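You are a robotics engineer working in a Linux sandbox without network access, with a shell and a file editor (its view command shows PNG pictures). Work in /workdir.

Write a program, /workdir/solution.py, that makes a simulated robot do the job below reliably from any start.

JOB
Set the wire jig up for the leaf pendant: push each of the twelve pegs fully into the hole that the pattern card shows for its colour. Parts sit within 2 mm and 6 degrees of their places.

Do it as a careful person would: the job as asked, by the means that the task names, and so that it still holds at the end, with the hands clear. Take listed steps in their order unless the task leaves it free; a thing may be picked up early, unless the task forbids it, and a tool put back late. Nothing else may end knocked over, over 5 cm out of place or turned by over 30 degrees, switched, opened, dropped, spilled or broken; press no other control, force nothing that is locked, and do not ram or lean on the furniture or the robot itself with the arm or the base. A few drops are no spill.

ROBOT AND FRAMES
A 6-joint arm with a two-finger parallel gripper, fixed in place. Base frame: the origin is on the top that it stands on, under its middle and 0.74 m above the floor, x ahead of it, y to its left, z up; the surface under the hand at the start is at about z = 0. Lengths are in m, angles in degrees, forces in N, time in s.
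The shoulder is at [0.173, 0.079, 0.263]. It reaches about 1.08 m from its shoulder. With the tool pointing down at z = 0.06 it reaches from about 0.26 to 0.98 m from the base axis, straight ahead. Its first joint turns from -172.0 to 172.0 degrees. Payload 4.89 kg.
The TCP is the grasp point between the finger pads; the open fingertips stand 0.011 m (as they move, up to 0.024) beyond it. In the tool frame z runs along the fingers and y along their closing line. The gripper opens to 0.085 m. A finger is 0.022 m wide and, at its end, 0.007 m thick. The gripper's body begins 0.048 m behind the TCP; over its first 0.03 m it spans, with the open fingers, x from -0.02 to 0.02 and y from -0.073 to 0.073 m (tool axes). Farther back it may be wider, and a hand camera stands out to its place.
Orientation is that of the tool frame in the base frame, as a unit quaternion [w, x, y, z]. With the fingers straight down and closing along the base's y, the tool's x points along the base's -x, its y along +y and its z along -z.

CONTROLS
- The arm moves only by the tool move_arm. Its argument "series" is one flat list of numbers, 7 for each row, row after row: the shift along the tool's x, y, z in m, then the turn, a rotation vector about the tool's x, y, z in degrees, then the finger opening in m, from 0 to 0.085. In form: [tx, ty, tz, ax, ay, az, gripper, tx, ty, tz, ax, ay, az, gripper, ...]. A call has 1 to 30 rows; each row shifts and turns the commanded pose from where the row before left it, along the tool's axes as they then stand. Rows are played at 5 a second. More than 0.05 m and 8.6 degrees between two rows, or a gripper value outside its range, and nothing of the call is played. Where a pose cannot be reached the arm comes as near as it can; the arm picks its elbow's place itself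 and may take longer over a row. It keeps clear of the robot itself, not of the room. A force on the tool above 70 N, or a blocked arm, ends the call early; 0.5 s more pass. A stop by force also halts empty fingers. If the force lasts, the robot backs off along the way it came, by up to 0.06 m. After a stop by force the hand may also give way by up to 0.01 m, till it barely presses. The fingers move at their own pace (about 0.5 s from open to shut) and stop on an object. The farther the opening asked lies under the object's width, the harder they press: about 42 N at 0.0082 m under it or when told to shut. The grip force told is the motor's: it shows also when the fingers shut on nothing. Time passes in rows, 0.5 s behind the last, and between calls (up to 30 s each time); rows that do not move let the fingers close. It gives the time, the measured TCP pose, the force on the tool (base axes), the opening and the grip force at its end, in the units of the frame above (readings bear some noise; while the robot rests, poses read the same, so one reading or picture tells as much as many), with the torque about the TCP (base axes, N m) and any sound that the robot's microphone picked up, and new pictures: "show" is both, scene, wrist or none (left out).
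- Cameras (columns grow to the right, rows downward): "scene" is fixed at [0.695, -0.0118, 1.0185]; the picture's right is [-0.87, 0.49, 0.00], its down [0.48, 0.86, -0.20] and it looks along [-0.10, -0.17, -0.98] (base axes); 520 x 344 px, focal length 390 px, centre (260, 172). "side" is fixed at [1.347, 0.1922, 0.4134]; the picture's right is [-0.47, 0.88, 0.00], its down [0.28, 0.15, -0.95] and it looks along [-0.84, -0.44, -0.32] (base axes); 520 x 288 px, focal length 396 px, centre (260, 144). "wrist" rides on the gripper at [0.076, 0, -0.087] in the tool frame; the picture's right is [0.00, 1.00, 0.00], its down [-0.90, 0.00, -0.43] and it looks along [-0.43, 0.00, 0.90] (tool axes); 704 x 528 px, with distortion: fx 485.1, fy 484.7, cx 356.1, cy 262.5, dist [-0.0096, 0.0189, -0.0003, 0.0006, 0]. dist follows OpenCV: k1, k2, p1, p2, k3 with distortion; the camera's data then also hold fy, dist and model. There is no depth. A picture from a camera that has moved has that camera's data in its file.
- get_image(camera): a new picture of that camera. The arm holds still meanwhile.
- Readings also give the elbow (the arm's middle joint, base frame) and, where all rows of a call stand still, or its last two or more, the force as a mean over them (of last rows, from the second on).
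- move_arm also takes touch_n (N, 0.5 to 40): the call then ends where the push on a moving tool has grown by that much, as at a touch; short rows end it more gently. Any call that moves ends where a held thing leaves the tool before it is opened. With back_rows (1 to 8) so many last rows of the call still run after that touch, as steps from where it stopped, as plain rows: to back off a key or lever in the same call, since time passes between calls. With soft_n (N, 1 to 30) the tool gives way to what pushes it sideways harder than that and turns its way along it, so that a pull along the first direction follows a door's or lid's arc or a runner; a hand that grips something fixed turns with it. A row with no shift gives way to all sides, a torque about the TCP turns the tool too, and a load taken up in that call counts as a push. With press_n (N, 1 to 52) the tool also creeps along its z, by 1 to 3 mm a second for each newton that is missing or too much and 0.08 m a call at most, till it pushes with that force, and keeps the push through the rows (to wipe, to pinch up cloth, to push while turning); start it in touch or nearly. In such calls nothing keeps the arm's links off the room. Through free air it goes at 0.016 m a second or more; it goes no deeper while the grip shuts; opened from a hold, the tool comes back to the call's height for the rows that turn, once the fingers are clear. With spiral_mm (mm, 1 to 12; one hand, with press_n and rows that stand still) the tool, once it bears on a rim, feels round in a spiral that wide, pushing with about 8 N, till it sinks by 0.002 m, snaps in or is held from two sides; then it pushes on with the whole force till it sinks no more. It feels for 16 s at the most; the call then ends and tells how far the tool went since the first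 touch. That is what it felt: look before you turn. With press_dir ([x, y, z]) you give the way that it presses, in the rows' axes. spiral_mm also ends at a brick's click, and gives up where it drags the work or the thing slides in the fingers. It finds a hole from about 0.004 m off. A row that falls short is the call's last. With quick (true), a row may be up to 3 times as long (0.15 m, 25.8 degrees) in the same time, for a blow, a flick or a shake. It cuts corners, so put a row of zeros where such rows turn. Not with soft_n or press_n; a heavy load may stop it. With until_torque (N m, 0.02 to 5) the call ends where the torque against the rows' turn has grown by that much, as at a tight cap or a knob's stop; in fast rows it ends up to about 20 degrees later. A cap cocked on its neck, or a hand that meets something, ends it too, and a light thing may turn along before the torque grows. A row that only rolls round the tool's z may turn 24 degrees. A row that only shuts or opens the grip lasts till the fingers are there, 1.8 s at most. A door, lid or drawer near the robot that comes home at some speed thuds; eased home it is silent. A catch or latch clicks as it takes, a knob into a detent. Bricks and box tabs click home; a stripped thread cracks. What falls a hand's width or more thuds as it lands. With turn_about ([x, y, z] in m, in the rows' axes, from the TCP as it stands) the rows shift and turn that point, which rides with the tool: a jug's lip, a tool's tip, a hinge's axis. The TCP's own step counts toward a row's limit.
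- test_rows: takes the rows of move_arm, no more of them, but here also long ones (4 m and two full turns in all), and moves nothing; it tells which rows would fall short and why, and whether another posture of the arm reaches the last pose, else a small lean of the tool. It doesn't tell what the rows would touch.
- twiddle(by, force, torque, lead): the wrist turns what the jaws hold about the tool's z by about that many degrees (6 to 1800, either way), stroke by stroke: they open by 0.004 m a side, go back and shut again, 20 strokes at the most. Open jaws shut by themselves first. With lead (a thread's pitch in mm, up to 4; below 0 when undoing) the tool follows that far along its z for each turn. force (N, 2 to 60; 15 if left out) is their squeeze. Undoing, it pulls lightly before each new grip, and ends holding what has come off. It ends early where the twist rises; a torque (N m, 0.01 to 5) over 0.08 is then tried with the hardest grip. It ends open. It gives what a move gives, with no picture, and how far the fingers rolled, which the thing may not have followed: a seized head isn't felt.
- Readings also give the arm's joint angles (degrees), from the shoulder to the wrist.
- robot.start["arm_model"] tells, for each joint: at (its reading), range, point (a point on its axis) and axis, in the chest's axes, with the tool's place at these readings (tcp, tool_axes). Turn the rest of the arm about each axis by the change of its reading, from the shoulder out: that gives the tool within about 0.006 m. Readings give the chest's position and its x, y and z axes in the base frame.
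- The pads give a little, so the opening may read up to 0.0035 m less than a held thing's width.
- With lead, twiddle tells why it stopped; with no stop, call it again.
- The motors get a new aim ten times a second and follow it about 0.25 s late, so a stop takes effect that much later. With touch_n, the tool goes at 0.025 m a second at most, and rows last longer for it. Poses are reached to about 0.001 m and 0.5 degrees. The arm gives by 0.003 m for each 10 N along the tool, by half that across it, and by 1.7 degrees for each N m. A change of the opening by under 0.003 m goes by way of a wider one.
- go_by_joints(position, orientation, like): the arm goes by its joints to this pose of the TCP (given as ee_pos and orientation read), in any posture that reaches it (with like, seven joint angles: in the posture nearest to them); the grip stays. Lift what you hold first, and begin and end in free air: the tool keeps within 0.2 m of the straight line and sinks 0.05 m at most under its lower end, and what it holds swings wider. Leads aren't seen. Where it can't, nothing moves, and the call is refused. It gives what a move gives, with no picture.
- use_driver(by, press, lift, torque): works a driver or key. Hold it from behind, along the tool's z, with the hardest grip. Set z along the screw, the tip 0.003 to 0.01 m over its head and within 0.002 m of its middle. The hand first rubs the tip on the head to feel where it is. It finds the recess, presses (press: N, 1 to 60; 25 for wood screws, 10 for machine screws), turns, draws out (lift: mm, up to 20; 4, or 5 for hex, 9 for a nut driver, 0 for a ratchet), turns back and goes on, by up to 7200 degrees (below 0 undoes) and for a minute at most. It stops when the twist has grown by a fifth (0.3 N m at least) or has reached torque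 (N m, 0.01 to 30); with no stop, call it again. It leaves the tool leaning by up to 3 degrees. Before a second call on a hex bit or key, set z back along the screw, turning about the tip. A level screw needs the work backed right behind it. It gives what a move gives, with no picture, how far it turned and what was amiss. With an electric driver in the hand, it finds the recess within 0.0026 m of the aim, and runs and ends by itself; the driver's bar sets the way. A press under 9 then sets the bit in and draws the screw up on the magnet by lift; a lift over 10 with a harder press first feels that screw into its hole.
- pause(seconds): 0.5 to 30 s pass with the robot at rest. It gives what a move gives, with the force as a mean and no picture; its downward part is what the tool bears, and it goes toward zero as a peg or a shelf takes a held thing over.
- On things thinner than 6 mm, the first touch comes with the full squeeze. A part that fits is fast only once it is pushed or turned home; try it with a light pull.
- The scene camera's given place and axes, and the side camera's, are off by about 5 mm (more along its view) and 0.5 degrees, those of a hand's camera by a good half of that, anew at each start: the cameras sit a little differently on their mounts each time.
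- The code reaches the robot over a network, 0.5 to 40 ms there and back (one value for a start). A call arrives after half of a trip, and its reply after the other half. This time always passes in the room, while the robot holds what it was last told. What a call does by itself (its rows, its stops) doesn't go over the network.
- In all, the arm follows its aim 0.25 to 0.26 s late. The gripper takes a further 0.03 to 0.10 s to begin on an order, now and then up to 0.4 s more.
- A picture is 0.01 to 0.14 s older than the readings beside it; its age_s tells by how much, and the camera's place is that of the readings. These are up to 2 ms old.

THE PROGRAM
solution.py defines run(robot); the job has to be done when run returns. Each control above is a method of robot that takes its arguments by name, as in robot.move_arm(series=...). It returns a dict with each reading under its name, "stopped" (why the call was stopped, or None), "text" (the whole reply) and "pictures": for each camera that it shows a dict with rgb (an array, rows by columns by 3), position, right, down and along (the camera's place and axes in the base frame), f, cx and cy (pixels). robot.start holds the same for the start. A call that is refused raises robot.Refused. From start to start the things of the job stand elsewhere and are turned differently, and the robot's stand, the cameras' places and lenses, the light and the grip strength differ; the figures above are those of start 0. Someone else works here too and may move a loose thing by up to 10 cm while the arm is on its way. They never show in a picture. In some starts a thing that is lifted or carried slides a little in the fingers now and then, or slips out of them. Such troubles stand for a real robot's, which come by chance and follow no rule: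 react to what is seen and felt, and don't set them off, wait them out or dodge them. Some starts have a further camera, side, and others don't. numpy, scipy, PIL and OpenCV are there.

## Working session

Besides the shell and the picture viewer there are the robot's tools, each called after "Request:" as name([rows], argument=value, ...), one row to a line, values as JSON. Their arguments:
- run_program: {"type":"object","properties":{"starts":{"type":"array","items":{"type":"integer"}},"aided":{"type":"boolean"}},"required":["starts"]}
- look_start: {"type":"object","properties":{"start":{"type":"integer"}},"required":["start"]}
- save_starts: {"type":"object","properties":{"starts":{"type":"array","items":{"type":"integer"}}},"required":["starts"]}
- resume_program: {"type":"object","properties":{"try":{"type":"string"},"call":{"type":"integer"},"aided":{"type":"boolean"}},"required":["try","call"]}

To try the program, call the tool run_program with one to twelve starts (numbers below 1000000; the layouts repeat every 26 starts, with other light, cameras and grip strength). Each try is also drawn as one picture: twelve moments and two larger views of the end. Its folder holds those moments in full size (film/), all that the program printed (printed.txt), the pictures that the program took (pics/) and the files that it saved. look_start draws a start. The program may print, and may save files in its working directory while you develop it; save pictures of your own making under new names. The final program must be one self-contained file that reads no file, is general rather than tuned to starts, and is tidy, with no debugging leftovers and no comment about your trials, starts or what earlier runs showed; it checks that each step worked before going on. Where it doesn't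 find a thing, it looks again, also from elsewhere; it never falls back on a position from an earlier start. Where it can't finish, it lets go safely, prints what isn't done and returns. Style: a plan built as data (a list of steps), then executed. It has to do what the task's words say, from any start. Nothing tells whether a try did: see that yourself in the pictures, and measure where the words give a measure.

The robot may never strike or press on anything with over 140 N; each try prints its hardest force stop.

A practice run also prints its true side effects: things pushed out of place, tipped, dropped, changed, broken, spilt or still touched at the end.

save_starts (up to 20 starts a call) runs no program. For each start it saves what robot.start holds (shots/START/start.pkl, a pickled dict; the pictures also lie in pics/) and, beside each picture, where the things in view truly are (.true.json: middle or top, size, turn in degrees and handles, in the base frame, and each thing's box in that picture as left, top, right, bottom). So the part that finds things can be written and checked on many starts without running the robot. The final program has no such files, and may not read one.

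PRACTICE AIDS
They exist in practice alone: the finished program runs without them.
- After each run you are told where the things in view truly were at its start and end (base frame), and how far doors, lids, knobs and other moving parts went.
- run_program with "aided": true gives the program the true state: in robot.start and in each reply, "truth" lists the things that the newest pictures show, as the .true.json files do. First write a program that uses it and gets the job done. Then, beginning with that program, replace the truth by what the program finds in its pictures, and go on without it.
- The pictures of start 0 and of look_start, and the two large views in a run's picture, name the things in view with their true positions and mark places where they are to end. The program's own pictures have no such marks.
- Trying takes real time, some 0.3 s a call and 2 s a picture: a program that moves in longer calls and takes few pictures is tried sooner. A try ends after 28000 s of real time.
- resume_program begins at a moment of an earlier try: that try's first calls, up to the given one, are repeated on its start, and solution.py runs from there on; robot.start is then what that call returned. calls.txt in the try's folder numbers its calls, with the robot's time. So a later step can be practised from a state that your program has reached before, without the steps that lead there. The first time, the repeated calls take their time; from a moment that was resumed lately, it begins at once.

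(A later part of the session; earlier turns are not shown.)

```bash
cd /workdir && cat src/60_plan.py src/70_arm.py
```

```text
# ---------------------------------------------------------------- choosing poses

def ranked(promise, judge, batch=100):
    """Indices from the best down. judge gives the true scores of a batch, which never exceed their promise."""
    order, waiting = np.argsort(-promise)[:np.isfinite(promise).sum()], []
    for first in range(0, len(order), batch):
        part, rest = order[first:first + batch], order[first + batch:]
        waiting = sorted(waiting + [(score, i) for score, i in zip(judge(part), part) if np.isfinite(score)])
        while waiting and (not len(rest) or waiting[-1][0] >= promise[rest[0]]):
            yield waiting.pop()[1]


def squeeze(gap, ample=5 * MM, least=1.2 * MM):
    """The cost of passing something by a small gap."""
    return np.where(gap < least, np.inf, 0.25 * (np.maximum(ample - gap, 0) / MM) ** 2)


def hold_table(colour, skew, thorough):
    """Ways for a head to lie between the pads: its middle and axis in the tool frame, and how firm that is.

    With a skew the axis is that far out of the pads' plane: a small one squares up as the fingers
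    shut, and with a large one the peg is held by its ends. A thorough table is finer and has weaker holds.
    """
    skewed = np.arange(45, 136, 7.5) if thorough else np.array([65, 90, 115])
    slants, step = np.r_[-skewed, skewed] if skew else np.arange(-170, 181, 10), 0.5 if thorough else 1
    slant, x, z = combinations(np.radians(slants), np.arange(-15, 15.1, 2.5 * step), np.arange(10, 34.1, 1.5 * step))
    x, z = x * MM, z * MM
    sine, cosine = np.sin(np.radians(skew)), np.cos(np.radians(skew))
    overhang = max(PIN_LENGTH * abs(sine) - (HEAD_RADIUS[colour] - PIN_RADIUS) * cosine, 0)
    centre = np.stack([x, 0 * x - np.sign(skew) * overhang / 2, z], -1)
    axis = np.stack([np.sin(slant) * cosine, 0 * x + sine, np.cos(slant) * cosine], -1)
    line = centre[:, None] + axis[:, None] * np.arange(-9.5, 10)[:, None] * MM
    depth = np.minimum(PAD_HALF - np.abs(line[..., 0]), fingertip(0.03 if skew else 0.02) - line[..., 2])
    firmness = np.clip(depth / (4 * MM), 0, 1).sum(-1)
    firm = firmness > (5 if skew and not thorough else 2.5)
    return centre[firm], axis[firm], firmness[firm]


def span(colour, centre, axis):
    """The opening that just lets a peg through that lies like this in the tool frame."""
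    along, across = np.abs(axis[..., 1]), norm(axis[..., ::2])
    tip = np.abs(centre[..., 1] + (HEAD_HALF + PIN_LENGTH) * axis[..., 1]) + PIN_RADIUS * across
    return 2 * np.maximum(np.abs(centre[..., 1]) + HEAD_HALF * along + HEAD_RADIUS[colour] * across, tip)


def squared_up(colour, centre, axis):
    """The peg in the tool frame once the fingers have shut on it."""
    return Peg(colour, centre, axis if abs(axis[1]) > 0.7 else unit(axis * [1, 0, 1]))


def tips_past(centre, direction):
    """How far the fingertips reach past a held peg's middle in a direction of the tool frame."""
    corners = np.array([[x, 0, fingertip(0.02)] for x in (-PAD_HALF, PAD_HALF)])
    return dot(corners - centre[..., None, :], direction[..., None, :]).max(-1)


def headroom(centre, axis):
    """How far the fingertips stay above the plate when a peg held like this is home."""
    return HEAD_HALF - tips_past(centre, axis)


def tool_poses(peg, centre, axis, spin):
    """Tool poses that have the peg at this centre and axis in the hand, spun about the peg's axis."""
    def axes_round(third, hint):
        first = unit(hint - dot(hint, third)[..., None] * third)
        return np.stack([first, np.cross(third, first), third + 0 * first], -1)

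    level, rising, _ = axes_round(peg.axis, np.cross(UP, peg.axis) + [1e-4, 0, 0]).T
    t = np.radians(spin)[..., None]
    outside = axes_round(peg.axis, np.cos(t) * level + np.sin(t) * rising)
    inside = axes_round(axis, np.array([1e-4, 1, 0]))
    rotation = outside @ np.swapaxes(inside, -1, -2)
    return peg.centre - apply(rotation, centre), rotation


def tip_height(position, rotation, opening):
    """The height of the fingertips' lowest corner."""
    side, tip = opening / 2 + 7 * MM, fingertip(opening - GRASP_PLAY[0])
    corners = [(x, y, tip) for x in (-PAD_HALF, PAD_HALF) for y in (-side, side)]
    return carried(position, rotation, np.array(corners))[..., 2].min(-1)


def tool_rotation(yaw, lean=0.0, toward=0.0):
    """The fingers down, the camera looking toward yaw; then leant so that the fingers point toward a heading."""
    ahead = heading(yaw)
    level = np.stack([-ahead, np.cross(UP, ahead), -UP + 0 * ahead], -1)
    return Rotation.from_rotvec(heading(toward - 90) * np.radians(lean)[..., None]).as_matrix() @ level


def raised(pose, height):
    return pose[0] + height * UP, pose[1]


@dataclass
class Grasp:
    pose: tuple
    opening: float
    held: Peg
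    direct: bool


class Planner:
    """Chooses poses that the arm can reach without touching anything."""

    def __init__(self, arm, table):
        self.arm, self.kinematics, self.table = arm, arm.kinematics, table

    def finger_room(self, position, rotation, opening, solids):
        points = finger_points(opening)
        return clearance(solids, carried(position, rotation, points), points[:, 3])

    def body_room(self, position, rotation, solids):
        solids = solids + [TABLE_TOP, PLINTH]
        return np.minimum(clearance(solids, carried(position, rotation, HAND_SPHERES), HAND_SPHERES[:, 3] + 2 * MM),
                          clearance(solids, arm_spheres(self.kinematics, position, rotation), ARM_RADIUS + 10 * MM))

    def room(self, position, rotation, opening, solids):
        fingers = self.finger_room(position, rotation, opening, solids)
        return np.minimum(fingers, self.body_room(position, rotation, solids))

    def wrist_turn(self, position, rotation):
        return np.abs(self.kinematics.joints(position, rotation)[..., 5] - self.kinematics.joints(*self.arm.aim)[5])

    def route(self, goal, held=None):
        """Poses that lead to the goal: straight if that is free, else over the top or by way of the jig's front."""
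        start, solids = self.arm.aim, self.table.solids()
        place = self.table.jig.world([0, -0.15, 0.3])
        roll = (self.kinematics.joints(*start)[5] + self.kinematics.joints(*goal)[5]) / 2
        front = place, self.kinematics.orient(place, -UP, roll)
        ways = [[goal]] + [[raised(start, height), raised(goal, height), goal] for height in (0.012, 0.03, 0.08, 0.16)]
        ways += [[raised(start, height), front, raised(goal, height), goal] for height in (0.0, 0.05, 0.12)]
        for way in ways:
            legs = [self.kinematics.between(a, b, np.linspace(0, 1, 25)) for a, b in zip([start] + way, way)]
            position, rotation = joined(legs)
            gaps = self.room(position, rotation, self.arm.width, solids)
            if held:
                ends = carried(position, rotation, np.array([held.centre, held.tip]))
                gaps = np.minimum(gaps, clearance(solids, ends, np.array([held.radius + 4 * MM, 6 * MM])))
            margin = gaps.min() - min(gaps[0], gaps[-1], 12 * MM) + 3 * MM
            reachable = self.kinematics.reaches(position, rotation, -3)
            if reachable[np.argmax(reachable):].all() and margin > 0:
                return way
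        raise OutOfReach("there is no free way to the next pose")

    def viewpoints(self, target, pixels, distance, liking):
        """Poses, all turned alike, that show the target at these places of the picture (in focal lengths)."""
        yaw, lean, toward = combinations(np.arange(0, 360, 15), [0, 12, 25, 38], np.arange(0, 360, 45))
        rotation = tool_rotation(*(self.table.jig.yaw * turned + values[(lean > 0) | (toward == 0)]
                                   for values, turned in ((yaw, 1), (lean, 0), (toward, 1))))
        rays = unit(np.c_[pixels, np.ones(len(pixels))]) @ CAMERA_AXES.T
        eyes = carried(target + 0 * rotation[..., 0], rotation, -distance * rays)
        position = eyes - apply(rotation, CAMERA_PLACE)[:, None]
        rotations = np.broadcast_to(rotation[:, None], position.shape + (3,))
        reachable = self.kinematics.reaches(position, rotations, 2).all(-1)
        promise = np.where(reachable, liking(position[:, 0], rotation, eyes), -np.inf)

        def judge(part):
            room = self.room(position[part], rotations[part], FULL_OPENING, self.table.solids()).min(-1)
            return np.where(room > 15 * MM, promise[part], -np.inf)

        for i in ranked(promise, judge, 10):
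            return [(place, rotation[i]) for place in position[i]]
        raise OutOfReach("no pose can be reached that shows the place")

    def overview(self, target, pixel, distance, wanted):
        """The pose nearest to the wanted rotation that shows the target."""
        def liking(position, rotation, eyes):
            return np.sum(rotation * wanted, axis=(1, 2))

        return self.viewpoints(target, [pixel], distance, liking)[0]

    def close_ups(self, peg, used_eyes):
        """Two poses that show the peg and its sides well, and from other directions than before."""
        probes = peg.centre + (peg.radius + 8 * MM) * heading(np.arange(0, 360, 45)) - 2 * MM * UP
        others = [solid for solid in self.table.boxes + self.table.pegs() if 3 * MM < solid.distance(peg.centre) < 0.06]

        def liking(position, rotation, eyes):
            hidden = np.zeros(eyes.shape[:2] + (len(probes),), bool)
            for solid in others:
                hidden |= solid.hides(eyes[:, :, None], probes)
            score = -60 * hidden.mean((1, 2)) - 0.5 * np.abs(angle(eyes.mean(1) - peg.centre, UP) - 18)
            for eye in used_eyes:
                score += np.minimum(angle(eyes - peg.centre, eye - peg.centre), 25).mean(-1)
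            return score - 0.3 * angle(rotation[..., 2], -UP) - 0.03 * self.wrist_turn(position, rotation)

        return self.viewpoints(peg.centre, [(-0.35, -0.12), (0.35, -0.12)], 0.22, liking)

    def workable(self, position, rotation, slack):
        """Whether the arm reaches the poses, and also the poses above them that it comes from."""
        above = self.kinematics.reaches(position + HOVER * UP, rotation, slack)
        return above & self.kinematics.reaches(position, rotation, slack)

    def release_pose(self, held, goals, margin):
        """The best tool pose that puts the held peg at one of the goals, and that goal; None if there is none.

        A margin of one leaves room for the peg to lie a little differently in the fingers than planned.
        """
        spins, opening = np.arange(0, 360, 7.5), span(held.colour, held.centre, held.axis) + RELEASE
        position, rotation = joined(tool_poses(goal, held.centre, held.axis, spins) for goal in goals)
        lean, low = angle(rotation[..., 2], -UP), tip_height(position, rotation, opening)
        possible = (lean < STEEPEST + 6 * (1 - margin)) & (low > (2 * margin - 4) * MM)
        possible &= self.workable(position, rotation, 3 * margin)
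        cost = 0.004 * self.wrist_turn(position, rotation) + 0.02 * lean + 3 * np.abs(rotation[:, 2, 1])
        promise = np.where(possible, -cost, -np.inf)
        solids = self.table.solids()
        off_the_jig = solids[2:]

        def judge(part):
            pose = position[part], rotation[part]
            room = np.minimum(self.finger_room(*pose, opening, off_the_jig), self.body_room(*pose, solids))
            return promise[part] - squeeze(room, 10 * MM, 2.5 * MM * margin) / 4

        for i in ranked(promise, judge, 50):
            return (position[i], rotation[i]), goals[i // len(spins)]
        return None

    def insertion(self, held, seat, margin=0):
        """The tool pose with the held peg home in its hole; None if it cannot go in as it is held."""
        found = headroom(held.centre, held.axis) > -6 * MM and self.release_pose(held, [seat], margin)
        return found[0] if found else None

    def rests(self, colour, seat=None):
        """Ways to leave a peg in the open: on its pin, lying so that it can be taken for its seat, or on its head."""
        solids = self.table.solids()

        def drawback(place):
            return 0.05 * norm(place - self.table.jig.origin) - min(clearance(solids, place[None] + 0.01 * UP), 0.11)

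        places = sorted(self.table.bare, key=drawback)[:4]
        lying = [Peg(colour, place + HEAD_RADIUS[colour] * UP, axis)
                 for place in places for axis in heading(np.arange(0, 360, 30))]
        holds = [Peg(colour, 25 * MM * UP, turn([0, 1, 0], slant) @ UP) for slant in (-50, -40, 40, 50)]
        ways = np.zeros(len(lying))
        for held in holds:
            if lying and (not seat or self.insertion(held, seat, 1)):
                poses = (tool_poses(peg, held.centre, held.axis, np.array([0, 180])) for peg in lying)
                position, rotation = map(np.array, zip(*poses))
                free = self.room(position, rotation, 2 * held.radius + GRASP_PLAY[0], solids) > 6 * MM
                ways += (free & self.workable(position, rotation, 10) & (rotation[..., 2, 2] < 0)).any(-1)
        return ([Peg(colour, place + (HEAD_HALF + PIN_LENGTH) * UP, -UP) for place in places],
                [peg for peg, count in zip(lying, ways) if count >= ways.max() / 2],
                [Peg(colour, place + HEAD_HALF * UP, UP) for place in places])

    def resting(self, held, rests, margin=0):
        """The tool pose that sets the held peg down as near to pin-down as the hand can turn it, and the peg there."""
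        slant = angle(held.axis, UP)
        goals = rests[int(slant > 35) + int(slant > 145)]
        return self.release_pose(held, goals, margin) if goals else None

    def grasp(self, peg, seat, rests, jitter):
        """The best way to take the peg: straight on to its seat or else to one of the rests; None if there is none."""
        tried = set()
        for thorough, skew in itertools.product((False, True), SKEWS if abs(peg.tilt - 90) < 50 else [0]):
            holds = joined(hold_table(peg.colour, way, thorough) for way in {skew, -skew})
            for grasp in self.grasps(peg, *holds, jitter):
                key = tuple(np.r_[grasp.held.centre, grasp.held.axis].round(4))
                grasp.direct &= seat is not None
                if key in tried:
                    continue
                if self.insertion(grasp.held, seat, 1) if grasp.direct else self.resting(grasp.held, rests, 1):
                    return grasp
                tried.add(key)
        return None

    def grasps(self, peg, centre, axis, firmness, jitter):
        """Grasps with these holds that touch nothing, the best first."""
        slant, spare = angle(axis, UP), headroom(centre, axis)
        direct = (slant < 51) & (spare > -3 * MM) & (np.abs(axis[:, 1]) < 0.1) & peg.pin_known
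        can_lie = (np.abs(slant - 90) < 55) & (tips_past(centre, unit(UP - axis * axis[:, 2:])) < peg.radius + 1 * MM)
        onward = np.where(direct, 0.03 * slant + 0.25 * np.maximum(3 - spare / MM, 0) + 0.5 * (spare < PUSH_ROOM),
                          np.where(can_lie, 11, np.where(slant > 145, 16, np.inf)))
        merit = 3 * np.log(np.minimum(firmness, 14)) - onward - 0.04 * np.abs(centre[:, 0]) / MM
        openings = span(peg.colour, centre, axis).max() + GRASP_PLAY

        hold, spin = combinations(np.flatnonzero(np.isfinite(merit)), np.arange(0, 360, 15))
        position, rotation = tool_poses(peg, centre[hold], axis[hold], spin)
        lean, low = angle(rotation[..., 2], -UP), tip_height(position, rotation, openings[0])
        possible = (lean < STEEPEST) & (low > 0.7 * MM)
        hold, position, rotation, lean, low = (a[possible] for a in (hold, position, rotation, lean, low))
        cost = 0.03 * lean + 1.4 * squeeze(low, 3 * MM, 0) + 0.003 * self.wrist_turn(position, rotation)
        cost += jitter * np.random.random(len(hold))
        promise = np.where(self.workable(position, rotation, 2), merit[hold] - cost, -np.inf)
        solids, choice = self.table.solids(but=peg), np.zeros(len(hold), int)

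        def judge(part):
            scores = promise[part] - squeeze(self.body_room(position[part], rotation[part], solids))
            scores[self.finger_room(position[part], rotation[part], 2 * peg.radius, solids) < 1.5 * MM] = -np.inf
            free = np.isfinite(scores)
            costs = np.array([squeeze(self.finger_room(position[part[free]], rotation[part[free]], opening, solids))
                              + 0.6 * squeeze(play / 2, 6 * MM) for opening, play in zip(openings, GRASP_PLAY)])
            choice[part[free]] = costs.argmin(0)
            scores[free] -= costs.min(0)
            return scores

        for i in ranked(promise, judge, 200):
            held = squared_up(peg.colour, centre[hold[i]], axis[hold[i]])
            yield Grasp((position[i], rotation[i]), openings[choice[i]], held, direct[hold[i]])


# ---------------------------------------------------------------- moving

class Arm:
    """Moves the tool along straight ways and checks that it got there."""

    def __init__(self, robot):
        self.robot = robot
        self.kinematics = Kinematics(robot.start)
        self.reading = robot.start
        self.aim = self.pose
        self.opening = min(robot.start["grip_width"], FULL_OPENING)

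    @property
    def pose(self):
        w, x, y, z = self.reading["orientation"]
        return np.array(self.reading["ee_pos"], float), Rotation.from_quat([x, y, z, w]).as_matrix()

    @property
    def width(self):
        return self.reading["grip_width"]

    def play(self, rows, **options):
        self.reading = self.robot.move_arm(series=[float(x) for row in rows for x in row], **options)
        if self.reading["stopped"]:
            self.aim = self.pose
        return self.reading["stopped"]

    def still(self, count):
        return [[0.0] * 6 + [self.opening]] * count

    def rows_to(self, goal, step):
        for count in itertools.count(max(1, int(np.ceil(norm(goal[0] - self.aim[0]) / step)))):
            places, turns = self.kinematics.between(self.aim, goal, np.linspace(0, 1, count + 1))
            before = np.swapaxes(turns[:-1], 1, 2)
            rotations = Rotation.from_matrix(before @ turns[1:]).as_rotvec(degrees=True)
            if norm(rotations).max() < 8.2:
                return np.c_[apply(before, np.diff(places, axis=0)), rotations, np.full(count, self.opening)].tolist()

    def move(self, *goals, step=0.04, show="none", **options):
        """Through the goals in turn. With touch_n the result tells whether the tool met something."""
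        rows = []
        for goal in goals:
            rows += self.rows_to(goal, step)
            self.aim = goal
        rows += self.still(1 if show == "none" else 2)
        for first in range(0, len(rows), 30):
            stopped = self.play(rows[first:first + 30], show=show if first + 30 >= len(rows) else "none", **options)
            if stopped and "touch_n" in options:
                return True
            if stopped:
                raise Trouble(f"the arm stopped: {stopped}")
        position, rotation = self.pose
        short, askew = norm(position - self.aim[0]), Rotation.from_matrix(rotation.T @ self.aim[1]).magnitude()
        if short > 2.5 * MM or askew > 0.015:
            self.aim = self.pose
            if "out of reach" in self.reading["text"]:
                self.kinematics.barred.append(self.kinematics.joints(*goals[-1]))
                raise Trouble("the arm cannot take up this posture")
        if short > 12 * MM or askew > 0.07:
            raise Trouble("the arm fell short of its goal")
        return False

    def shift(self, offset, **options):
        return self.move((self.aim[0] + offset, self.aim[1]), **options)

    def press(self, force, **options):
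        """Push straight down, however the tool leans."""
        self.play(self.still(3), press_n=force, press_dir=(-self.aim[1][2]).tolist(), **options)
        self.aim = self.pose

    def grip(self, opening):
        self.opening = float(np.clip(opening, 0, FULL_OPENING))
        self.play(self.still(2))
```

Request:
run_program(starts=[208,209,210,211,212,213,214,215,216,217], aided=false)

```text
start 208: the program ran to its end; ended at 415 s after 202 calls; force stops 0; side effects: none; picture: runs/022_start208/film.png
truly, at the start (base frame, m): green jig peg middle [0.706, -0.387, 0.015], turned -1.0 degrees; blue jig peg middle [0.536, -0.382, 0.016], turned -160.0 degrees; blue jig peg middle [0.881, -0.202, 0.016], turned -94.0 degrees; red jig peg middle [0.911, -0.271, 0.016], turned -176.0 degrees; red jig peg middle [0.626, -0.389, 0.016], turned 138.0 degrees; red jig peg middle [0.348, -0.173, 0.016], turned 35.0 degrees; red jig peg middle [0.679, -0.128, 0.016], turned 138.0 degrees; yellow jig peg middle [0.534, -0.122, 0.016], turned -15.0 degrees; yellow jig peg middle [0.899, -0.371, 0.016], turned -98.0 degrees; yellow jig peg middle [0.302, -0.262, 0.016], turned 64.0 degrees; yellow jig peg middle [0.31, -0.189, 0.016], turned 95.0 degrees; yellow jig peg middle [0.339, -0.233, 0.016], turned -37.0 degrees; peg holder middle [0.415, -0.255, 0.011], turned -180.0 degrees; pattern card middle [0.61, -0.524, 0.133], turned 180.0 degrees; blue wire reel middle [0.21, -0.27, 0.015], turned 180.0 degrees; green wire reel middle [0.21, -0.36, 0.015], turned -160.0 degrees
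truly, at the end (base frame, m): green jig peg middle [0.605, -0.296, 0.032], turned 42.0 degrees; blue jig peg middle [0.557, -0.312, 0.032], turned 170.0 degrees; blue jig peg middle [0.653, -0.312, 0.032], turned -146.0 degrees; red jig peg middle [0.637, -0.232, 0.032], turned 177.0 degrees; red jig peg middle [0.557, -0.264, 0.032], turned 145.0 degrees; red jig peg middle [0.573, -0.232, 0.032], turned 145.0 degrees; red jig peg middle [0.653, -0.264, 0.032], turned 123.0 degrees; yellow jig peg middle [0.525, -0.296, 0.032], turned -23.0 degrees; yellow jig peg middle [0.685, -0.296, 0.032], turned -125.0 degrees; yellow jig peg middle [0.605, -0.248, 0.032], turned 86.0 degrees; yellow jig peg middle [0.605, -0.216, 0.032], turned 35.0 degrees; yellow jig peg middle [0.605, -0.344, 0.032], turned -23.0 degrees; peg holder middle [0.415, -0.255, 0.011], turned -180.0 degrees; peg holder middle [0.805, -0.255, 0.011], turned -180.0 degrees; pattern card middle [0.61, -0.524, 0.133], turned 180.0 degrees
All 12 pegs are home.

start 209: the program ran to its end; ended at 410 s after 193 calls; force stops 0; side effects: none; picture: runs/022_start209/film.png
truly, at the start (base frame, m): green jig peg middle [0.342, -0.862, 0.016], turned 64.0 degrees; blue jig peg middle [0.224, -0.333, 0.016], turned 68.0 degrees; blue jig peg middle [0.455, -0.593, 0.016], turned -86.0 degrees; red jig peg middle [0.484, -0.773, 0.016], turned 170.0 degrees; red jig peg middle [0.173, -0.511, 0.016], turned -126.0 degrees; red jig peg middle [0.115, -0.585, 0.016], turned -99.0 degrees; red jig peg middle [0.386, -0.479, 0.016], turned 54.0 degrees; yellow jig peg middle [0.569, -0.696, 0.016], turned 2.0 degrees; yellow jig peg middle [0.42, -0.513, 0.016], turned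 -120.0 degrees; yellow jig peg middle [0.299, -0.467, 0.016], turned -132.0 degrees
truly, at the end (base frame, m): green jig peg middle [0.254, -0.602, 0.032], turned 56.0 degrees; blue jig peg middle [0.277, -0.647, 0.032], turned 99.0 degrees; blue jig peg middle [0.208, -0.579, 0.032], turned -161.0 degrees; red jig peg middle [0.243, -0.545, 0.032], turned 155.0 degrees; red jig peg middle [0.276, -0.534, 0.032], turned 151.0 degrees; red jig peg middle [0.322, -0.579, 0.032], turned -84.0 degrees; red jig peg middle [0.311, -0.613, 0.032], turned 47.0 degrees; yellow jig peg middle [0.22, -0.636, 0.032], turned -161.0 degrees; yellow jig peg middle [0.31, -0.658, 0.032], turned 33.0 degrees; yellow jig peg middle [0.288, -0.567, 0.032], turned -90.0 degrees; yellow jig peg middle [0.198, -0.545, 0.032], turned 138.0 degrees; yellow jig peg middle [0.31, -0.545, 0.032], turned 126.0 degrees; peg holder middle [0.166, -0.4, 0.011], turned 142.0 degrees; peg holder middle [0.392, -0.76, 0.011], turned 121.0 degrees; pattern card middle [0.074, -0.731, 0.133], turned 137.0 degrees
truly, parts that move: door lever turns from 0 (shut) to 40 (open) degrees: -0 at the start, -0 to -0 on the way, -0 at the end
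All 12 pegs are home.

start 210: the program ran to its end; ended at 396 s after 195 calls; force stops 0; side effects: none; picture: runs/022_start210/film.png
truly, at the start (base frame, m): green jig peg middle [0.888, -0.287, 0.016], turned -36.0 degrees; blue jig peg middle [0.34, -0.264, 0.016], turned 166.0 degrees; blue jig peg middle [0.805, -0.217, 0.027], turned -146.0 degrees; red jig peg middle [0.548, -0.139, 0.016], turned -144.0 degrees; red jig peg middle [0.359, -0.14, 0.016], turned 135.0 degrees; red jig peg middle [0.644, -0.394, 0.008], turned -1.0 degrees; red jig peg middle [0.683, -0.163, 0.016], turned -25.0 degrees; yellow jig peg middle [0.527, -0.17, 0.016], turned 72.0 degrees; yellow jig peg middle [0.776, -0.15, 0.016], turned 19.0 degrees; yellow jig peg middle [0.317, -0.221, 0.016], turned -51.0 degrees; yellow jig peg middle [0.491, -0.117, 0.016], turned -28.0 degrees; yellow jig peg middle [0.365, -0.368, 0.016], turned 71.0 degrees; pattern card middle [0.616, -0.527, 0.133], turned -179.0 degrees; peg holder middle [0.415, -0.255, 0.011], turned -180.0 degrees; green wire reel middle [0.21, -0.36, 0.015], turned -160.0 degrees; blue wire reel middle [0.21, -0.27, 0.015], turned 180.0 degrees
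truly, at the end (base frame, m): green jig peg middle [0.605, -0.296, 0.032], turned -51.0 degrees; blue jig peg middle [0.557, -0.312, 0.032], turned -179.0 degrees; blue jig peg middle [0.653, -0.312, 0.032], turned -117.0 degrees; red jig peg middle [0.653, -0.264, 0.032], turned -151.0 degrees; red jig peg middle [0.637, -0.232, 0.032], turned -165.0 degrees; red jig peg middle [0.573, -0.232, 0.032], turned 3.0 degrees; red jig peg middle [0.557, -0.264, 0.032], turned -39.0 degrees; yellow jig peg middle [0.685, -0.296, 0.032], turned -11.0 degrees; yellow jig peg middle [0.605, -0.344, 0.032], turned -3.0 degrees; yellow jig peg middle [0.605, -0.216, 0.032], turned 53.0 degrees; yellow jig peg middle [0.605, -0.248, 0.032], turned -64.0 degrees; yellow jig peg middle [0.525, -0.296, 0.032], turned 94.0 degrees; peg holder middle [0.783, -0.268, 0.011], turned -178.0 degrees; peg holder middle [0.415, -0.255, 0.011], turned -180.0 degrees; pattern card middle [0.616, -0.527, 0.133], turned -179.0 degrees
All 12 pegs are home.

start 211: the program ran to its end; ended at 560 s after 243 calls; force stops 0; side effects: none; picture: runs/022_start211/film.png
truly, at the start (base frame, m): green jig peg middle [0.407, -0.654, 0.016], turned 148.0 degrees; blue jig peg middle [0.026, -0.535, 0.016], turned 144.0 degrees; blue jig peg middle [0.48, -0.715, 0.016], turned 123.0 degrees; red jig peg middle [0.328, -0.933, 0.016], turned 5.0 degrees; red jig peg middle [0.127, -0.462, 0.016], turned 120.0 degrees; red jig peg middle [0.228, -0.502, 0.008], turned -53.0 degrees; red jig peg middle [0.328, -0.568, 0.016], turned 90.0 degrees; yellow jig peg middle [0.483, -0.79, 0.016], turned 136.0 degrees; yellow jig peg middle [0.367, -0.961, 0.006], turned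 -49.0 degrees; yellow jig peg middle [0.114, -0.699, 0.016], turned 33.0 degrees; yellow jig peg middle [0.231, -0.479, 0.016], turned -7.0 degrees; yellow jig peg middle [0.223, -0.858, 0.016], turned 92.0 degrees; peg holder middle [0.159, -0.57, 0.011], turned 124.0 degrees
truly, at the end (base frame, m): green jig peg middle [0.254, -0.743, 0.032], turned 133.0 degrees; blue jig peg middle [0.209, -0.72, 0.032], turned 159.0 degrees; blue jig peg middle [0.277, -0.788, 0.032], turned 138.0 degrees; red jig peg middle [0.243, -0.686, 0.032], turned -3.0 degrees; red jig peg middle [0.322, -0.72, 0.032], turned -178.0 degrees; red jig peg middle [0.277, -0.675, 0.032], turned 127.0 degrees; red jig peg middle [0.311, -0.755, 0.032], turned 83.0 degrees; yellow jig peg middle [0.288, -0.709, 0.032], turned 121.0 degrees; yellow jig peg middle [0.311, -0.8, 0.032], turned -53.0 degrees; yellow jig peg middle [0.311, -0.687, 0.032], turned 48.0 degrees; yellow jig peg middle [0.198, -0.686, 0.032], turned -139.0 degrees; yellow jig peg middle [0.22, -0.777, 0.032], turned 92.0 degrees; peg holder middle [0.159, -0.57, 0.011], turned 124.0 degrees; peg holder middle [0.435, -0.883, 0.011], turned 131.0 degrees; pattern card middle [0.091, -0.907, 0.133], turned 135.0 degrees
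set peg F1 yellow: the arm stopped: stopped in row 7: the held thing left the tool; the commanded pose is now the measured one
All 12 pegs are home.

start 212: the program ran to its end; ended at 532 s after 244 calls; force stops 0; side effects: none; picture: runs/022_start212/film.png
truly, at the start (base frame, m): green jig peg middle [0.914, 0.359, 0.015], turned -82.0 degrees; blue jig peg middle [0.541, 0.204, 0.011], turned -45.0 degrees; blue jig peg middle [0.566, 0.27, 0.011], turned -125.0 degrees; red jig peg middle [0.743, 0.117, 0.008], turned -136.0 degrees; red jig peg middle [0.442, 0.18, 0.016], turned -30.0 degrees; red jig peg middle [0.575, 0.173, 0.008], turned -41.0 degrees; red jig peg middle [0.921, 0.313, 0.016], turned 80.0 degrees; yellow jig peg middle [0.845, 0.487, 0.016], turned -17.0 degrees; yellow jig peg middle [0.682, 0.072, 0.016], turned 49.0 degrees; leaflet middle [0.384, -0.427, 0.133], turned -135.0 degrees; felt washer middle [0.4, -0.166, 0.004], turned 45.0 degrees; green wire reel middle [0.474, -0.106, 0.015], turned -115.0 degrees; felt washer middle [0.339, -0.106, 0.004], turned 45.0 degrees; blue wire reel middle [0.41, -0.042, 0.015], turned -135.0 degrees; felt washer middle [0.279, -0.046, 0.004], turned 45.0 degrees; red wire reel middle [0.346, 0.021, 0.015], turned -95.0 degrees
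truly, at the end (base frame, m): green jig peg middle [0.708, 0.219, 0.032], turned -11.0 degrees; blue jig peg middle [0.685, 0.173, 0.032], turned 120.0 degrees; blue jig peg middle [0.753, 0.241, 0.032], turned 48.0 degrees; red jig peg middle [0.64, 0.241, 0.032], turned -60.0 degrees; red jig peg middle [0.651, 0.207, 0.032], turned -30.0 degrees; red jig peg middle [0.685, 0.286, 0.032], turned 58.0 degrees; red jig peg middle [0.719, 0.275, 0.032], turned 81.0 degrees; yellow jig peg middle [0.765, 0.275, 0.032], turned -17.0 degrees; yellow jig peg middle [0.652, 0.275, 0.032], turned -142.0 degrees; yellow jig peg middle [0.674, 0.253, 0.032], turned 98.0 degrees; yellow jig peg middle [0.742, 0.185, 0.032], turned -4.0 degrees; yellow jig peg middle [0.651, 0.162, 0.032], turned -11.0 degrees; peg holder middle [0.794, 0.411, 0.011], turned -152.0 degrees; peg holder middle [0.544, 0.113, 0.011], turned -135.0 degrees; pattern card middle [0.869, 0.065, 0.133], turned -137.0 degrees
All 12 pegs are home.

start 213: the program ran to its end; ended at 500 s after 228 calls; force stops 0; side effects: none; picture: runs/022_start213/film.png
truly, at the start (base frame, m): green jig peg middle [0.572, -0.673, 0.016], turned -90.0 degrees; blue jig peg middle [0.413, -0.564, 0.016], turned -112.0 degrees; blue jig peg middle [0.339, -0.45, 0.011], turned 123.0 degrees; red jig peg middle [0.38, -0.859, 0.016], turned -36.0 degrees; red jig peg middle [0.29, -0.785, 0.016], turned 173.0 degrees; red jig peg middle [0.105, -0.536, 0.016], turned 73.0 degrees; red jig peg middle [0.462, -0.598, 0.008], turned -44.0 degrees; yellow jig peg middle [0.462, -0.886, 0.016], turned 135.0 degrees; yellow jig peg middle [0.408, -0.515, 0.016], turned -65.0 degrees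; peg holder middle [0.184, -0.474, 0.011], turned 135.0 degrees; peg holder middle [0.46, -0.749, 0.011], turned 135.0 degrees
truly, at the end (base frame, m): green jig peg middle [0.29, -0.637, 0.032], turned -111.0 degrees; blue jig peg middle [0.312, -0.682, 0.032], turned -104.0 degrees; blue jig peg middle [0.244, -0.614, 0.032], turned -178.0 degrees; red jig peg middle [0.346, -0.649, 0.032], turned -36.0 degrees; red jig peg middle [0.278, -0.58, 0.032], turned 173.0 degrees; red jig peg middle [0.357, -0.614, 0.032], turned 74.0 degrees; red jig peg middle [0.312, -0.569, 0.032], turned 156.0 degrees; yellow jig peg middle [0.232, -0.58, 0.032], turned 98.0 degrees; yellow jig peg middle [0.346, -0.693, 0.032], turned -168.0 degrees; yellow jig peg middle [0.324, -0.603, 0.032], turned -72.0 degrees; yellow jig peg middle [0.255, -0.671, 0.032], turned 25.0 degrees; yellow jig peg middle [0.346, -0.58, 0.032], turned -31.0 degrees; peg holder middle [0.184, -0.474, 0.011], turned 135.0 degrees; peg holder middle [0.46, -0.749, 0.011], turned 135.0 degrees; pattern card middle [0.129, -0.802, 0.133], turned 135.0 degrees
truly, parts that move: door lever turns from 0 (shut) to 40 (open) degrees: -0 at the start, -0 to -0 on the way, -0 at the end
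set peg F6 green: the green peg has moved
All 12 pegs are home.

start 214: the program ran to its end; ended at 484 s after 222 calls; force stops 0; side effects: none; picture: runs/022_start214/film.png
truly, at the start (base frame, m): green jig peg middle [0.832, -0.413, 0.016], turned 160.0 degrees; blue jig peg middle [0.428, -0.318, 0.011], turned 84.0 degrees; blue jig peg middle [0.599, -0.198, 0.016], turned 32.0 degrees; red jig peg middle [0.679, -0.201, 0.016], turned 129.0 degrees; red jig peg middle [0.329, -0.184, 0.016], turned -150.0 degrees; red jig peg middle [0.426, -0.41, 0.008], turned 107.0 degrees; red jig peg middle [0.419, -0.428, 0.016], turned -3.0 degrees; yellow jig peg middle [0.54, -0.18, 0.016], turned -110.0 degrees; yellow jig peg middle [0.851, -0.337, 0.016], turned -106.0 degrees; yellow jig peg middle [0.302, -0.41, 0.016], turned 0.0 degrees; yellow jig peg middle [0.282, -0.233, 0.016], turned -58.0 degrees; yellow jig peg middle [0.372, -0.163, 0.016], turned 19.0 degrees; peg holder middle [0.365, -0.305, 0.011], turned 180.0 degrees; peg holder middle [0.792, -0.299, 0.011], turned -173.0 degrees
truly, at the end (base frame, m): green jig peg middle [0.555, -0.346, 0.032], turned 152.0 degrees; blue jig peg middle [0.507, -0.362, 0.032], turned -103.0 degrees; blue jig peg middle [0.603, -0.362, 0.032], turned 39.0 degrees; red jig peg middle [0.603, -0.314, 0.032], turned 114.0 degrees; red jig peg middle [0.507, -0.314, 0.032], turned -143.0 degrees; red jig peg middle [0.523, -0.282, 0.032], turned -138.0 degrees; red jig peg middle [0.587, -0.282, 0.032], turned 159.0 degrees; yellow jig peg middle [0.555, -0.266, 0.032], turned -155.0 degrees; yellow jig peg middle [0.635, -0.346, 0.032], turned -112.0 degrees; yellow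 jig peg middle [0.475, -0.346, 0.032], turned 23.0 degrees; yellow jig peg middle [0.555, -0.394, 0.032], turned -49.0 degrees; yellow jig peg middle [0.555, -0.298, 0.032], turned 19.0 degrees; peg holder middle [0.365, -0.305, 0.011], turned 180.0 degrees; peg holder middle [0.792, -0.299, 0.011], turned -173.0 degrees; pattern card middle [0.596, -0.566, 0.133], turned -177.0 degrees
truly, parts that move: door lever turns from 0 (shut) to 40 (open) degrees: -0 at the start, -0 to -0 on the way, -0 at the end
All 12 pegs are home.

start 215: the program ran to its end; ended at 465 s after 214 calls; force stops 0; side effects: none; picture: runs/022_start215/film.png
truly, at the start (base frame, m): green jig peg middle [0.521, -0.661, 0.016], turned 69.0 degrees; blue jig peg middle [0.057, -0.522, 0.016], turned -34.0 degrees; blue jig peg middle [0.348, -0.8, 0.016], turned -65.0 degrees; red jig peg middle [0.473, -0.65, 0.016], turned 138.0 degrees; red jig peg middle [0.197, -0.549, 0.008], turned -124.0 degrees; red jig peg middle [0.151, -0.346, 0.016], turned 99.0 degrees; red jig peg middle [0.463, -0.568, 0.016], turned 159.0 degrees; yellow jig peg middle [0.429, -0.591, 0.016], turned -13.0 degrees; yellow jig peg middle [0.37, -0.515, 0.016], turned 12.0 degrees; yellow jig peg middle [0.41, -0.566, 0.016], turned -112.0 degrees; yellow jig peg middle [0.135, -0.436, 0.016], turned -89.0 degrees; yellow jig peg middle [0.172, -0.387, 0.016], turned 11.0 degrees
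truly, at the end (base frame, m): green jig peg middle [0.29, -0.637, 0.032], turned 54.0 degrees; blue jig peg middle [0.244, -0.614, 0.032], turned 3.0 degrees; blue jig peg middle [0.312, -0.682, 0.032], turned -64.0 degrees; red jig peg middle [0.346, -0.649, 0.032], turned 131.0 degrees; red jig peg middle [0.312, -0.569, 0.032], turned -38.0 degrees; red jig peg middle [0.357, -0.615, 0.032], turned 159.0 degrees; red jig peg middle [0.278, -0.581, 0.032], turned 145.0 degrees; yellow jig peg middle [0.256, -0.671, 0.032], turned -28.0 degrees; yellow jig peg middle [0.323, -0.603, 0.032], turned 6.0 degrees; yellow jig peg middle [0.346, -0.694, 0.032], turned -52.0 degrees; yellow jig peg middle [0.233, -0.58, 0.032], turned -89.0 degrees; yellow jig peg middle [0.346, -0.58, 0.032], turned -109.0 degrees; peg holder middle [0.184, -0.474, 0.011], turned 135.0 degrees; peg holder middle [0.46, -0.749, 0.011], turned 135.0 degrees; pattern card middle [0.18, -0.86, 0.133], turned 136.0 degrees
All 12 pegs are home.

start 216: the program ran to its end; ended at 505 s after 228 calls; force stops 0; side effects: none; picture: runs/022_start216/film.png
truly, at the start (base frame, m): green jig peg middle [0.538, -0.81, 0.016], turned -29.0 degrees; blue jig peg middle [0.139, -0.609, 0.016], turned 80.0 degrees; blue jig peg middle [0.366, -0.679, 0.011], turned 53.0 degrees; red jig peg middle [0.379, -0.639, 0.016], turned 115.0 degrees; red jig peg middle [0.177, -0.568, 0.016], turned 19.0 degrees; red jig peg middle [0.176, -0.472, 0.016], turned -159.0 degrees; red jig peg middle [0.286, -0.859, 0.016], turned 40.0 degrees; yellow jig peg middle [0.317, -0.581, 0.016], turned -80.0 degrees; yellow jig peg middle [0.401, -0.675, 0.016], turned -15.0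 degrees; yellow jig peg middle [0.103, -0.435, 0.016], turned 139.0 degrees; yellow jig peg middle [0.078, -0.467, 0.016], turned 37.0 degrees; yellow jig peg middle [0.327, -0.648, 0.006], turned 51.0 degrees
truly, at the end (base frame, m): green jig peg middle [0.218, -0.708, 0.032], turned -51.0 degrees; blue jig peg middle [0.241, -0.753, 0.032], turned 109.0 degrees; blue jig peg middle [0.173, -0.685, 0.032], turned 64.0 degrees; red jig peg middle [0.207, -0.651, 0.032], turned 100.0 degrees; red jig peg middle [0.241, -0.64, 0.032], turned 42.0 degrees; red jig peg middle [0.275, -0.719, 0.032], turned -152.0 degrees; red jig peg middle [0.286, -0.685, 0.032], turned 39.0 degrees; yellow jig peg middle [0.252, -0.674, 0.032], turned -35.0 degrees; yellow jig peg middle [0.275, -0.651, 0.032], turned 75.0 degrees; yellow jig peg middle [0.275, -0.764, 0.032], turned 124.0 degrees; yellow jig peg middle [0.185, -0.742, 0.032], turned 7.0 degrees; yellow jig peg middle [0.162, -0.651, 0.032], turned 151.0 degrees; peg holder middle [0.113, -0.544, 0.011], turned 135.0 degrees; peg holder middle [0.389, -0.82, 0.011], turned 135.0 degrees; pattern card middle [0.094, -0.872, 0.133], turned 139.0 degrees
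set peg L6 yellow: the yellow peg slipped out of the fingers
All 12 pegs are home.

start 217: the program ran to its end; ended at 493 s after 224 calls; force stops 0; side effects: none; picture: runs/022_start217/film.png
truly, at the start (base frame, m): green jig peg middle [0.258, -0.452, 0.016], turned 170.0 degrees; blue jig peg middle [-0.019, -0.483, 0.016], turned -21.0 degrees; blue jig peg middle [0.42, -0.783, 0.016], turned -96.0 degrees; red jig peg middle [0.477, -0.655, 0.016], turned -1.0 degrees; red jig peg middle [-0.009, -0.54, 0.016], turned -15.0 degrees; red jig peg middle [0.303, -0.49, 0.016], turned 121.0 degrees; red jig peg middle [0.031, -0.545, 0.008], turned 63.0 degrees; yellow jig peg middle [0.429, -0.625, 0.016], turned 124.0 degrees; yellow jig peg middle [0.39, -0.612, 0.016], turned 2.0 degrees; yellow jig peg middle [0.355, -0.571, 0.016], turned -142.0 degrees; yellow jig peg middle [0.136, -0.688, 0.006], turned -45.0 degrees; yellow jig peg middle [0.192, -0.746, 0.016], turned -4.0 degrees; peg holder middle [0.068, -0.442, 0.011], turned 135.0 degrees; pattern card middle [0.038, -0.775, 0.133], turned 136.0 degrees; peg holder middle [0.354, -0.714, 0.011], turned 135.0 degrees
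truly, at the end (base frame, m): green jig peg middle [0.183, -0.602, 0.032], turned 162.0 degrees; blue jig peg middle [0.138, -0.579, 0.032], turned -43.0 degrees; blue jig peg middle [0.205, -0.647, 0.032], turned -111.0 degrees; red jig peg middle [0.205, -0.534, 0.032], turned -2.0 degrees; red jig peg middle [0.172, -0.545, 0.032], turned 8.0 degrees; red jig peg middle [0.239, -0.613, 0.032], turned 113.0 degrees; red jig peg middle [0.251, -0.579, 0.032], turned 85.0 degrees; yellow jig peg middle [0.239, -0.545, 0.032], turned 155.0 degrees; yellow jig peg middle [0.149, -0.636, 0.032], turned -20.0 degrees; yellow jig peg middle [0.217, -0.568, 0.032], turned -157.0 degrees; yellow jig peg middle [0.126, -0.545, 0.032], turned 61.0 degrees; yellow jig peg middle [0.239, -0.658, 0.032], turned -42.0 degrees; peg holder middle [0.068, -0.442, 0.011], turned 135.0 degrees; peg holder middle [0.354, -0.714, 0.011], turned 135.0 degrees; pattern card middle [0.038, -0.775, 0.133], turned 136.0 degrees
All 12 pegs are home.
```

```bash
cd /workdir && ls runs/022_start211 runs/022_start211/film && cat runs/022_start211/printed.txt && grep -n -i "left the tool\|thud\|sound" runs/022_start2*/calls.txt | head -20; head -5 runs/022_start211/calls.txt | cut -c1-300
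```

```text
runs/022_start211:
calls.txt
film
film.png
pics
printed.txt
solution.py

runs/022_start211/film:
00_0s.png
01_20s.png
02_50s.png
03_83s.png
04_109s.png
05_140s.png
06_175s.png
07_224s.png
08_284s.png
09_373s.png
10_461s.png
11_560s.png
set peg F1 yellow: the arm stopped: stopped in row 7: the held thing left the tool; the commanded pose is now the measured one
All 12 pegs are home.
1 1.4 s move_arm
2 1.4 s get_image
3 6.2 s move_arm
4 9.8 s move_arm
5 15.4 s move_arm
```

View /workdir/runs/022_start211/film.png

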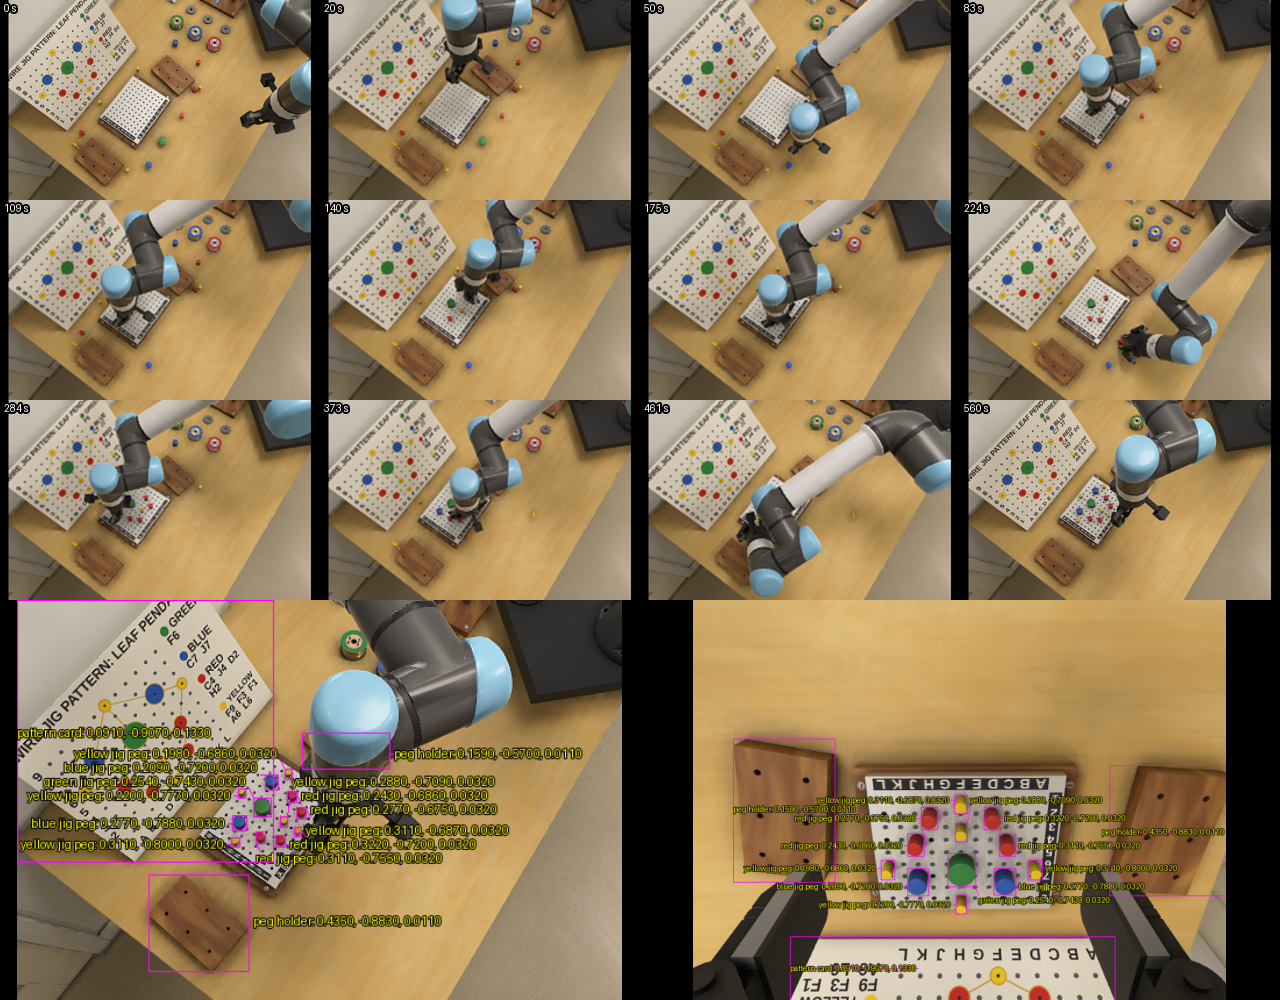

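```bash
cd /workdir && cat > chk_end.py <<'E'
import numpy as np, sys
from scipy.optimize import least_squares
PAT={'g':['F6'],'b':['C7','J7'],'r':['C4','J4','D2','H2'],'y':['F9','F3','F1','A6','L6']}
def loc(h): return np.array([("ABCDEFGHJKL".index(h[0])-5)*16,(int(h[1])-5)*16.])
def check(name,text):
    v=np.array(text.split(),float).reshape(12,2); cols='gbbrrrryyyyy'
    def miss(x):
        c,s=np.cos(x[2]),np.sin(x[2]); R=np.array([[c,-s],[s,c]]); out=[];hs=[]
        for p,k in zip(v,cols):
            d=[p-(x[:2]+R@loc(h)) for h in PAT[k]]; i=int(np.argmin([np.hypot(*e) for e in d])); out.append(d[i]); hs.append(PAT[k][i])
        return np.array(out),hs
    best=min((least_squares(lambda x:miss(x)[0].ravel(),[*v.mean(0),a]) for a in np.arange(0,6.3,.5)),key=lambda f:f.cost)
    m,hs=miss(best.x)
    print(name,'jig',best.x[:2].round(0),'yaw',round(np.degrees(best.x[2])%360),'worst %.1f mm'%np.hypot(*m.T).max(),'distinct holes',len(set(hs)))
for line in open(sys.argv[1]):
    if line.strip(): check(*line.split(':'))
E
cat > ends22.txt <<'E'
208: 605 -296 557 -312 653 -312 637 -232 557 -264 573 -232 653 -264 525 -296 685 -296 605 -248 605 -216 605 -344
209: 254 -602 277 -647 208 -579 243 -545 276 -534 322 -579 311 -613 220 -636 310 -658 288 -567 198 -545 310 -545
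210: 605 -296 557 -312 653 -312 653 -264 637 -232 573 -232 557 -264 685 -296 605 -344 605 -216 605 -248 525 -296
211: 254 -743 209 -720 277 -788 243 -686 322 -720 277 -675 311 -755 288 -709 311 -800 311 -687 198 -686 220 -777
212: 708 219 685 173 753 241 640 241 651 207 685 286 719 275 765 275 652 275 674 253 742 185 651 162
213: 290 -637 312 -682 244 -614 346 -649 278 -580 357 -614 312 -569 232 -580 346 -693 324 -603 255 -671 346 -580
214: 555 -346 507 -362 603 -362 603 -314 507 -314 523 -282 587 -282 555 -266 635 -346 475 -346 555 -394 555 -298
215: 290 -637 244 -614 312 -682 346 -649 312 -569 357 -615 278 -581 256 -671 323 -603 346 -694 233 -580 346 -580
216: 218 -708 241 -753 173 -685 207 -651 241 -640 275 -719 286 -685 252 -674 275 -651 275 -764 185 -742 162 -651
217: 183 -602 138 -579 205 -647 205 -534 172 -545 239 -613 251 -579 239 -545 149 -636 217 -568 126 -545 239 -658
E
python3 chk_end.py ends22.txt
```

```text
208 jig [ 605. -280.] yaw 180 worst 0.0 mm distinct holes 12
209 jig [ 265. -590.] yaw 135 worst 0.7 mm distinct holes 12
210 jig [ 605. -280.] yaw 180 worst 0.0 mm distinct holes 12
211 jig [ 266. -732.] yaw 135 worst 0.6 mm distinct holes 12
212 jig [697. 230.] yaw 225 worst 0.6 mm distinct holes 12
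213 jig [ 301. -625.] yaw 135 worst 0.9 mm distinct holes 12
214 jig [ 555. -330.] yaw 180 worst 0.0 mm distinct holes 12
215 jig [ 301. -626.] yaw 135 worst 0.6 mm distinct holes 12
216 jig [ 230. -696.] yaw 135 worst 0.6 mm distinct holes 12
217 jig [ 194. -590.] yaw 135 worst 0.5 mm distinct holes 12
```

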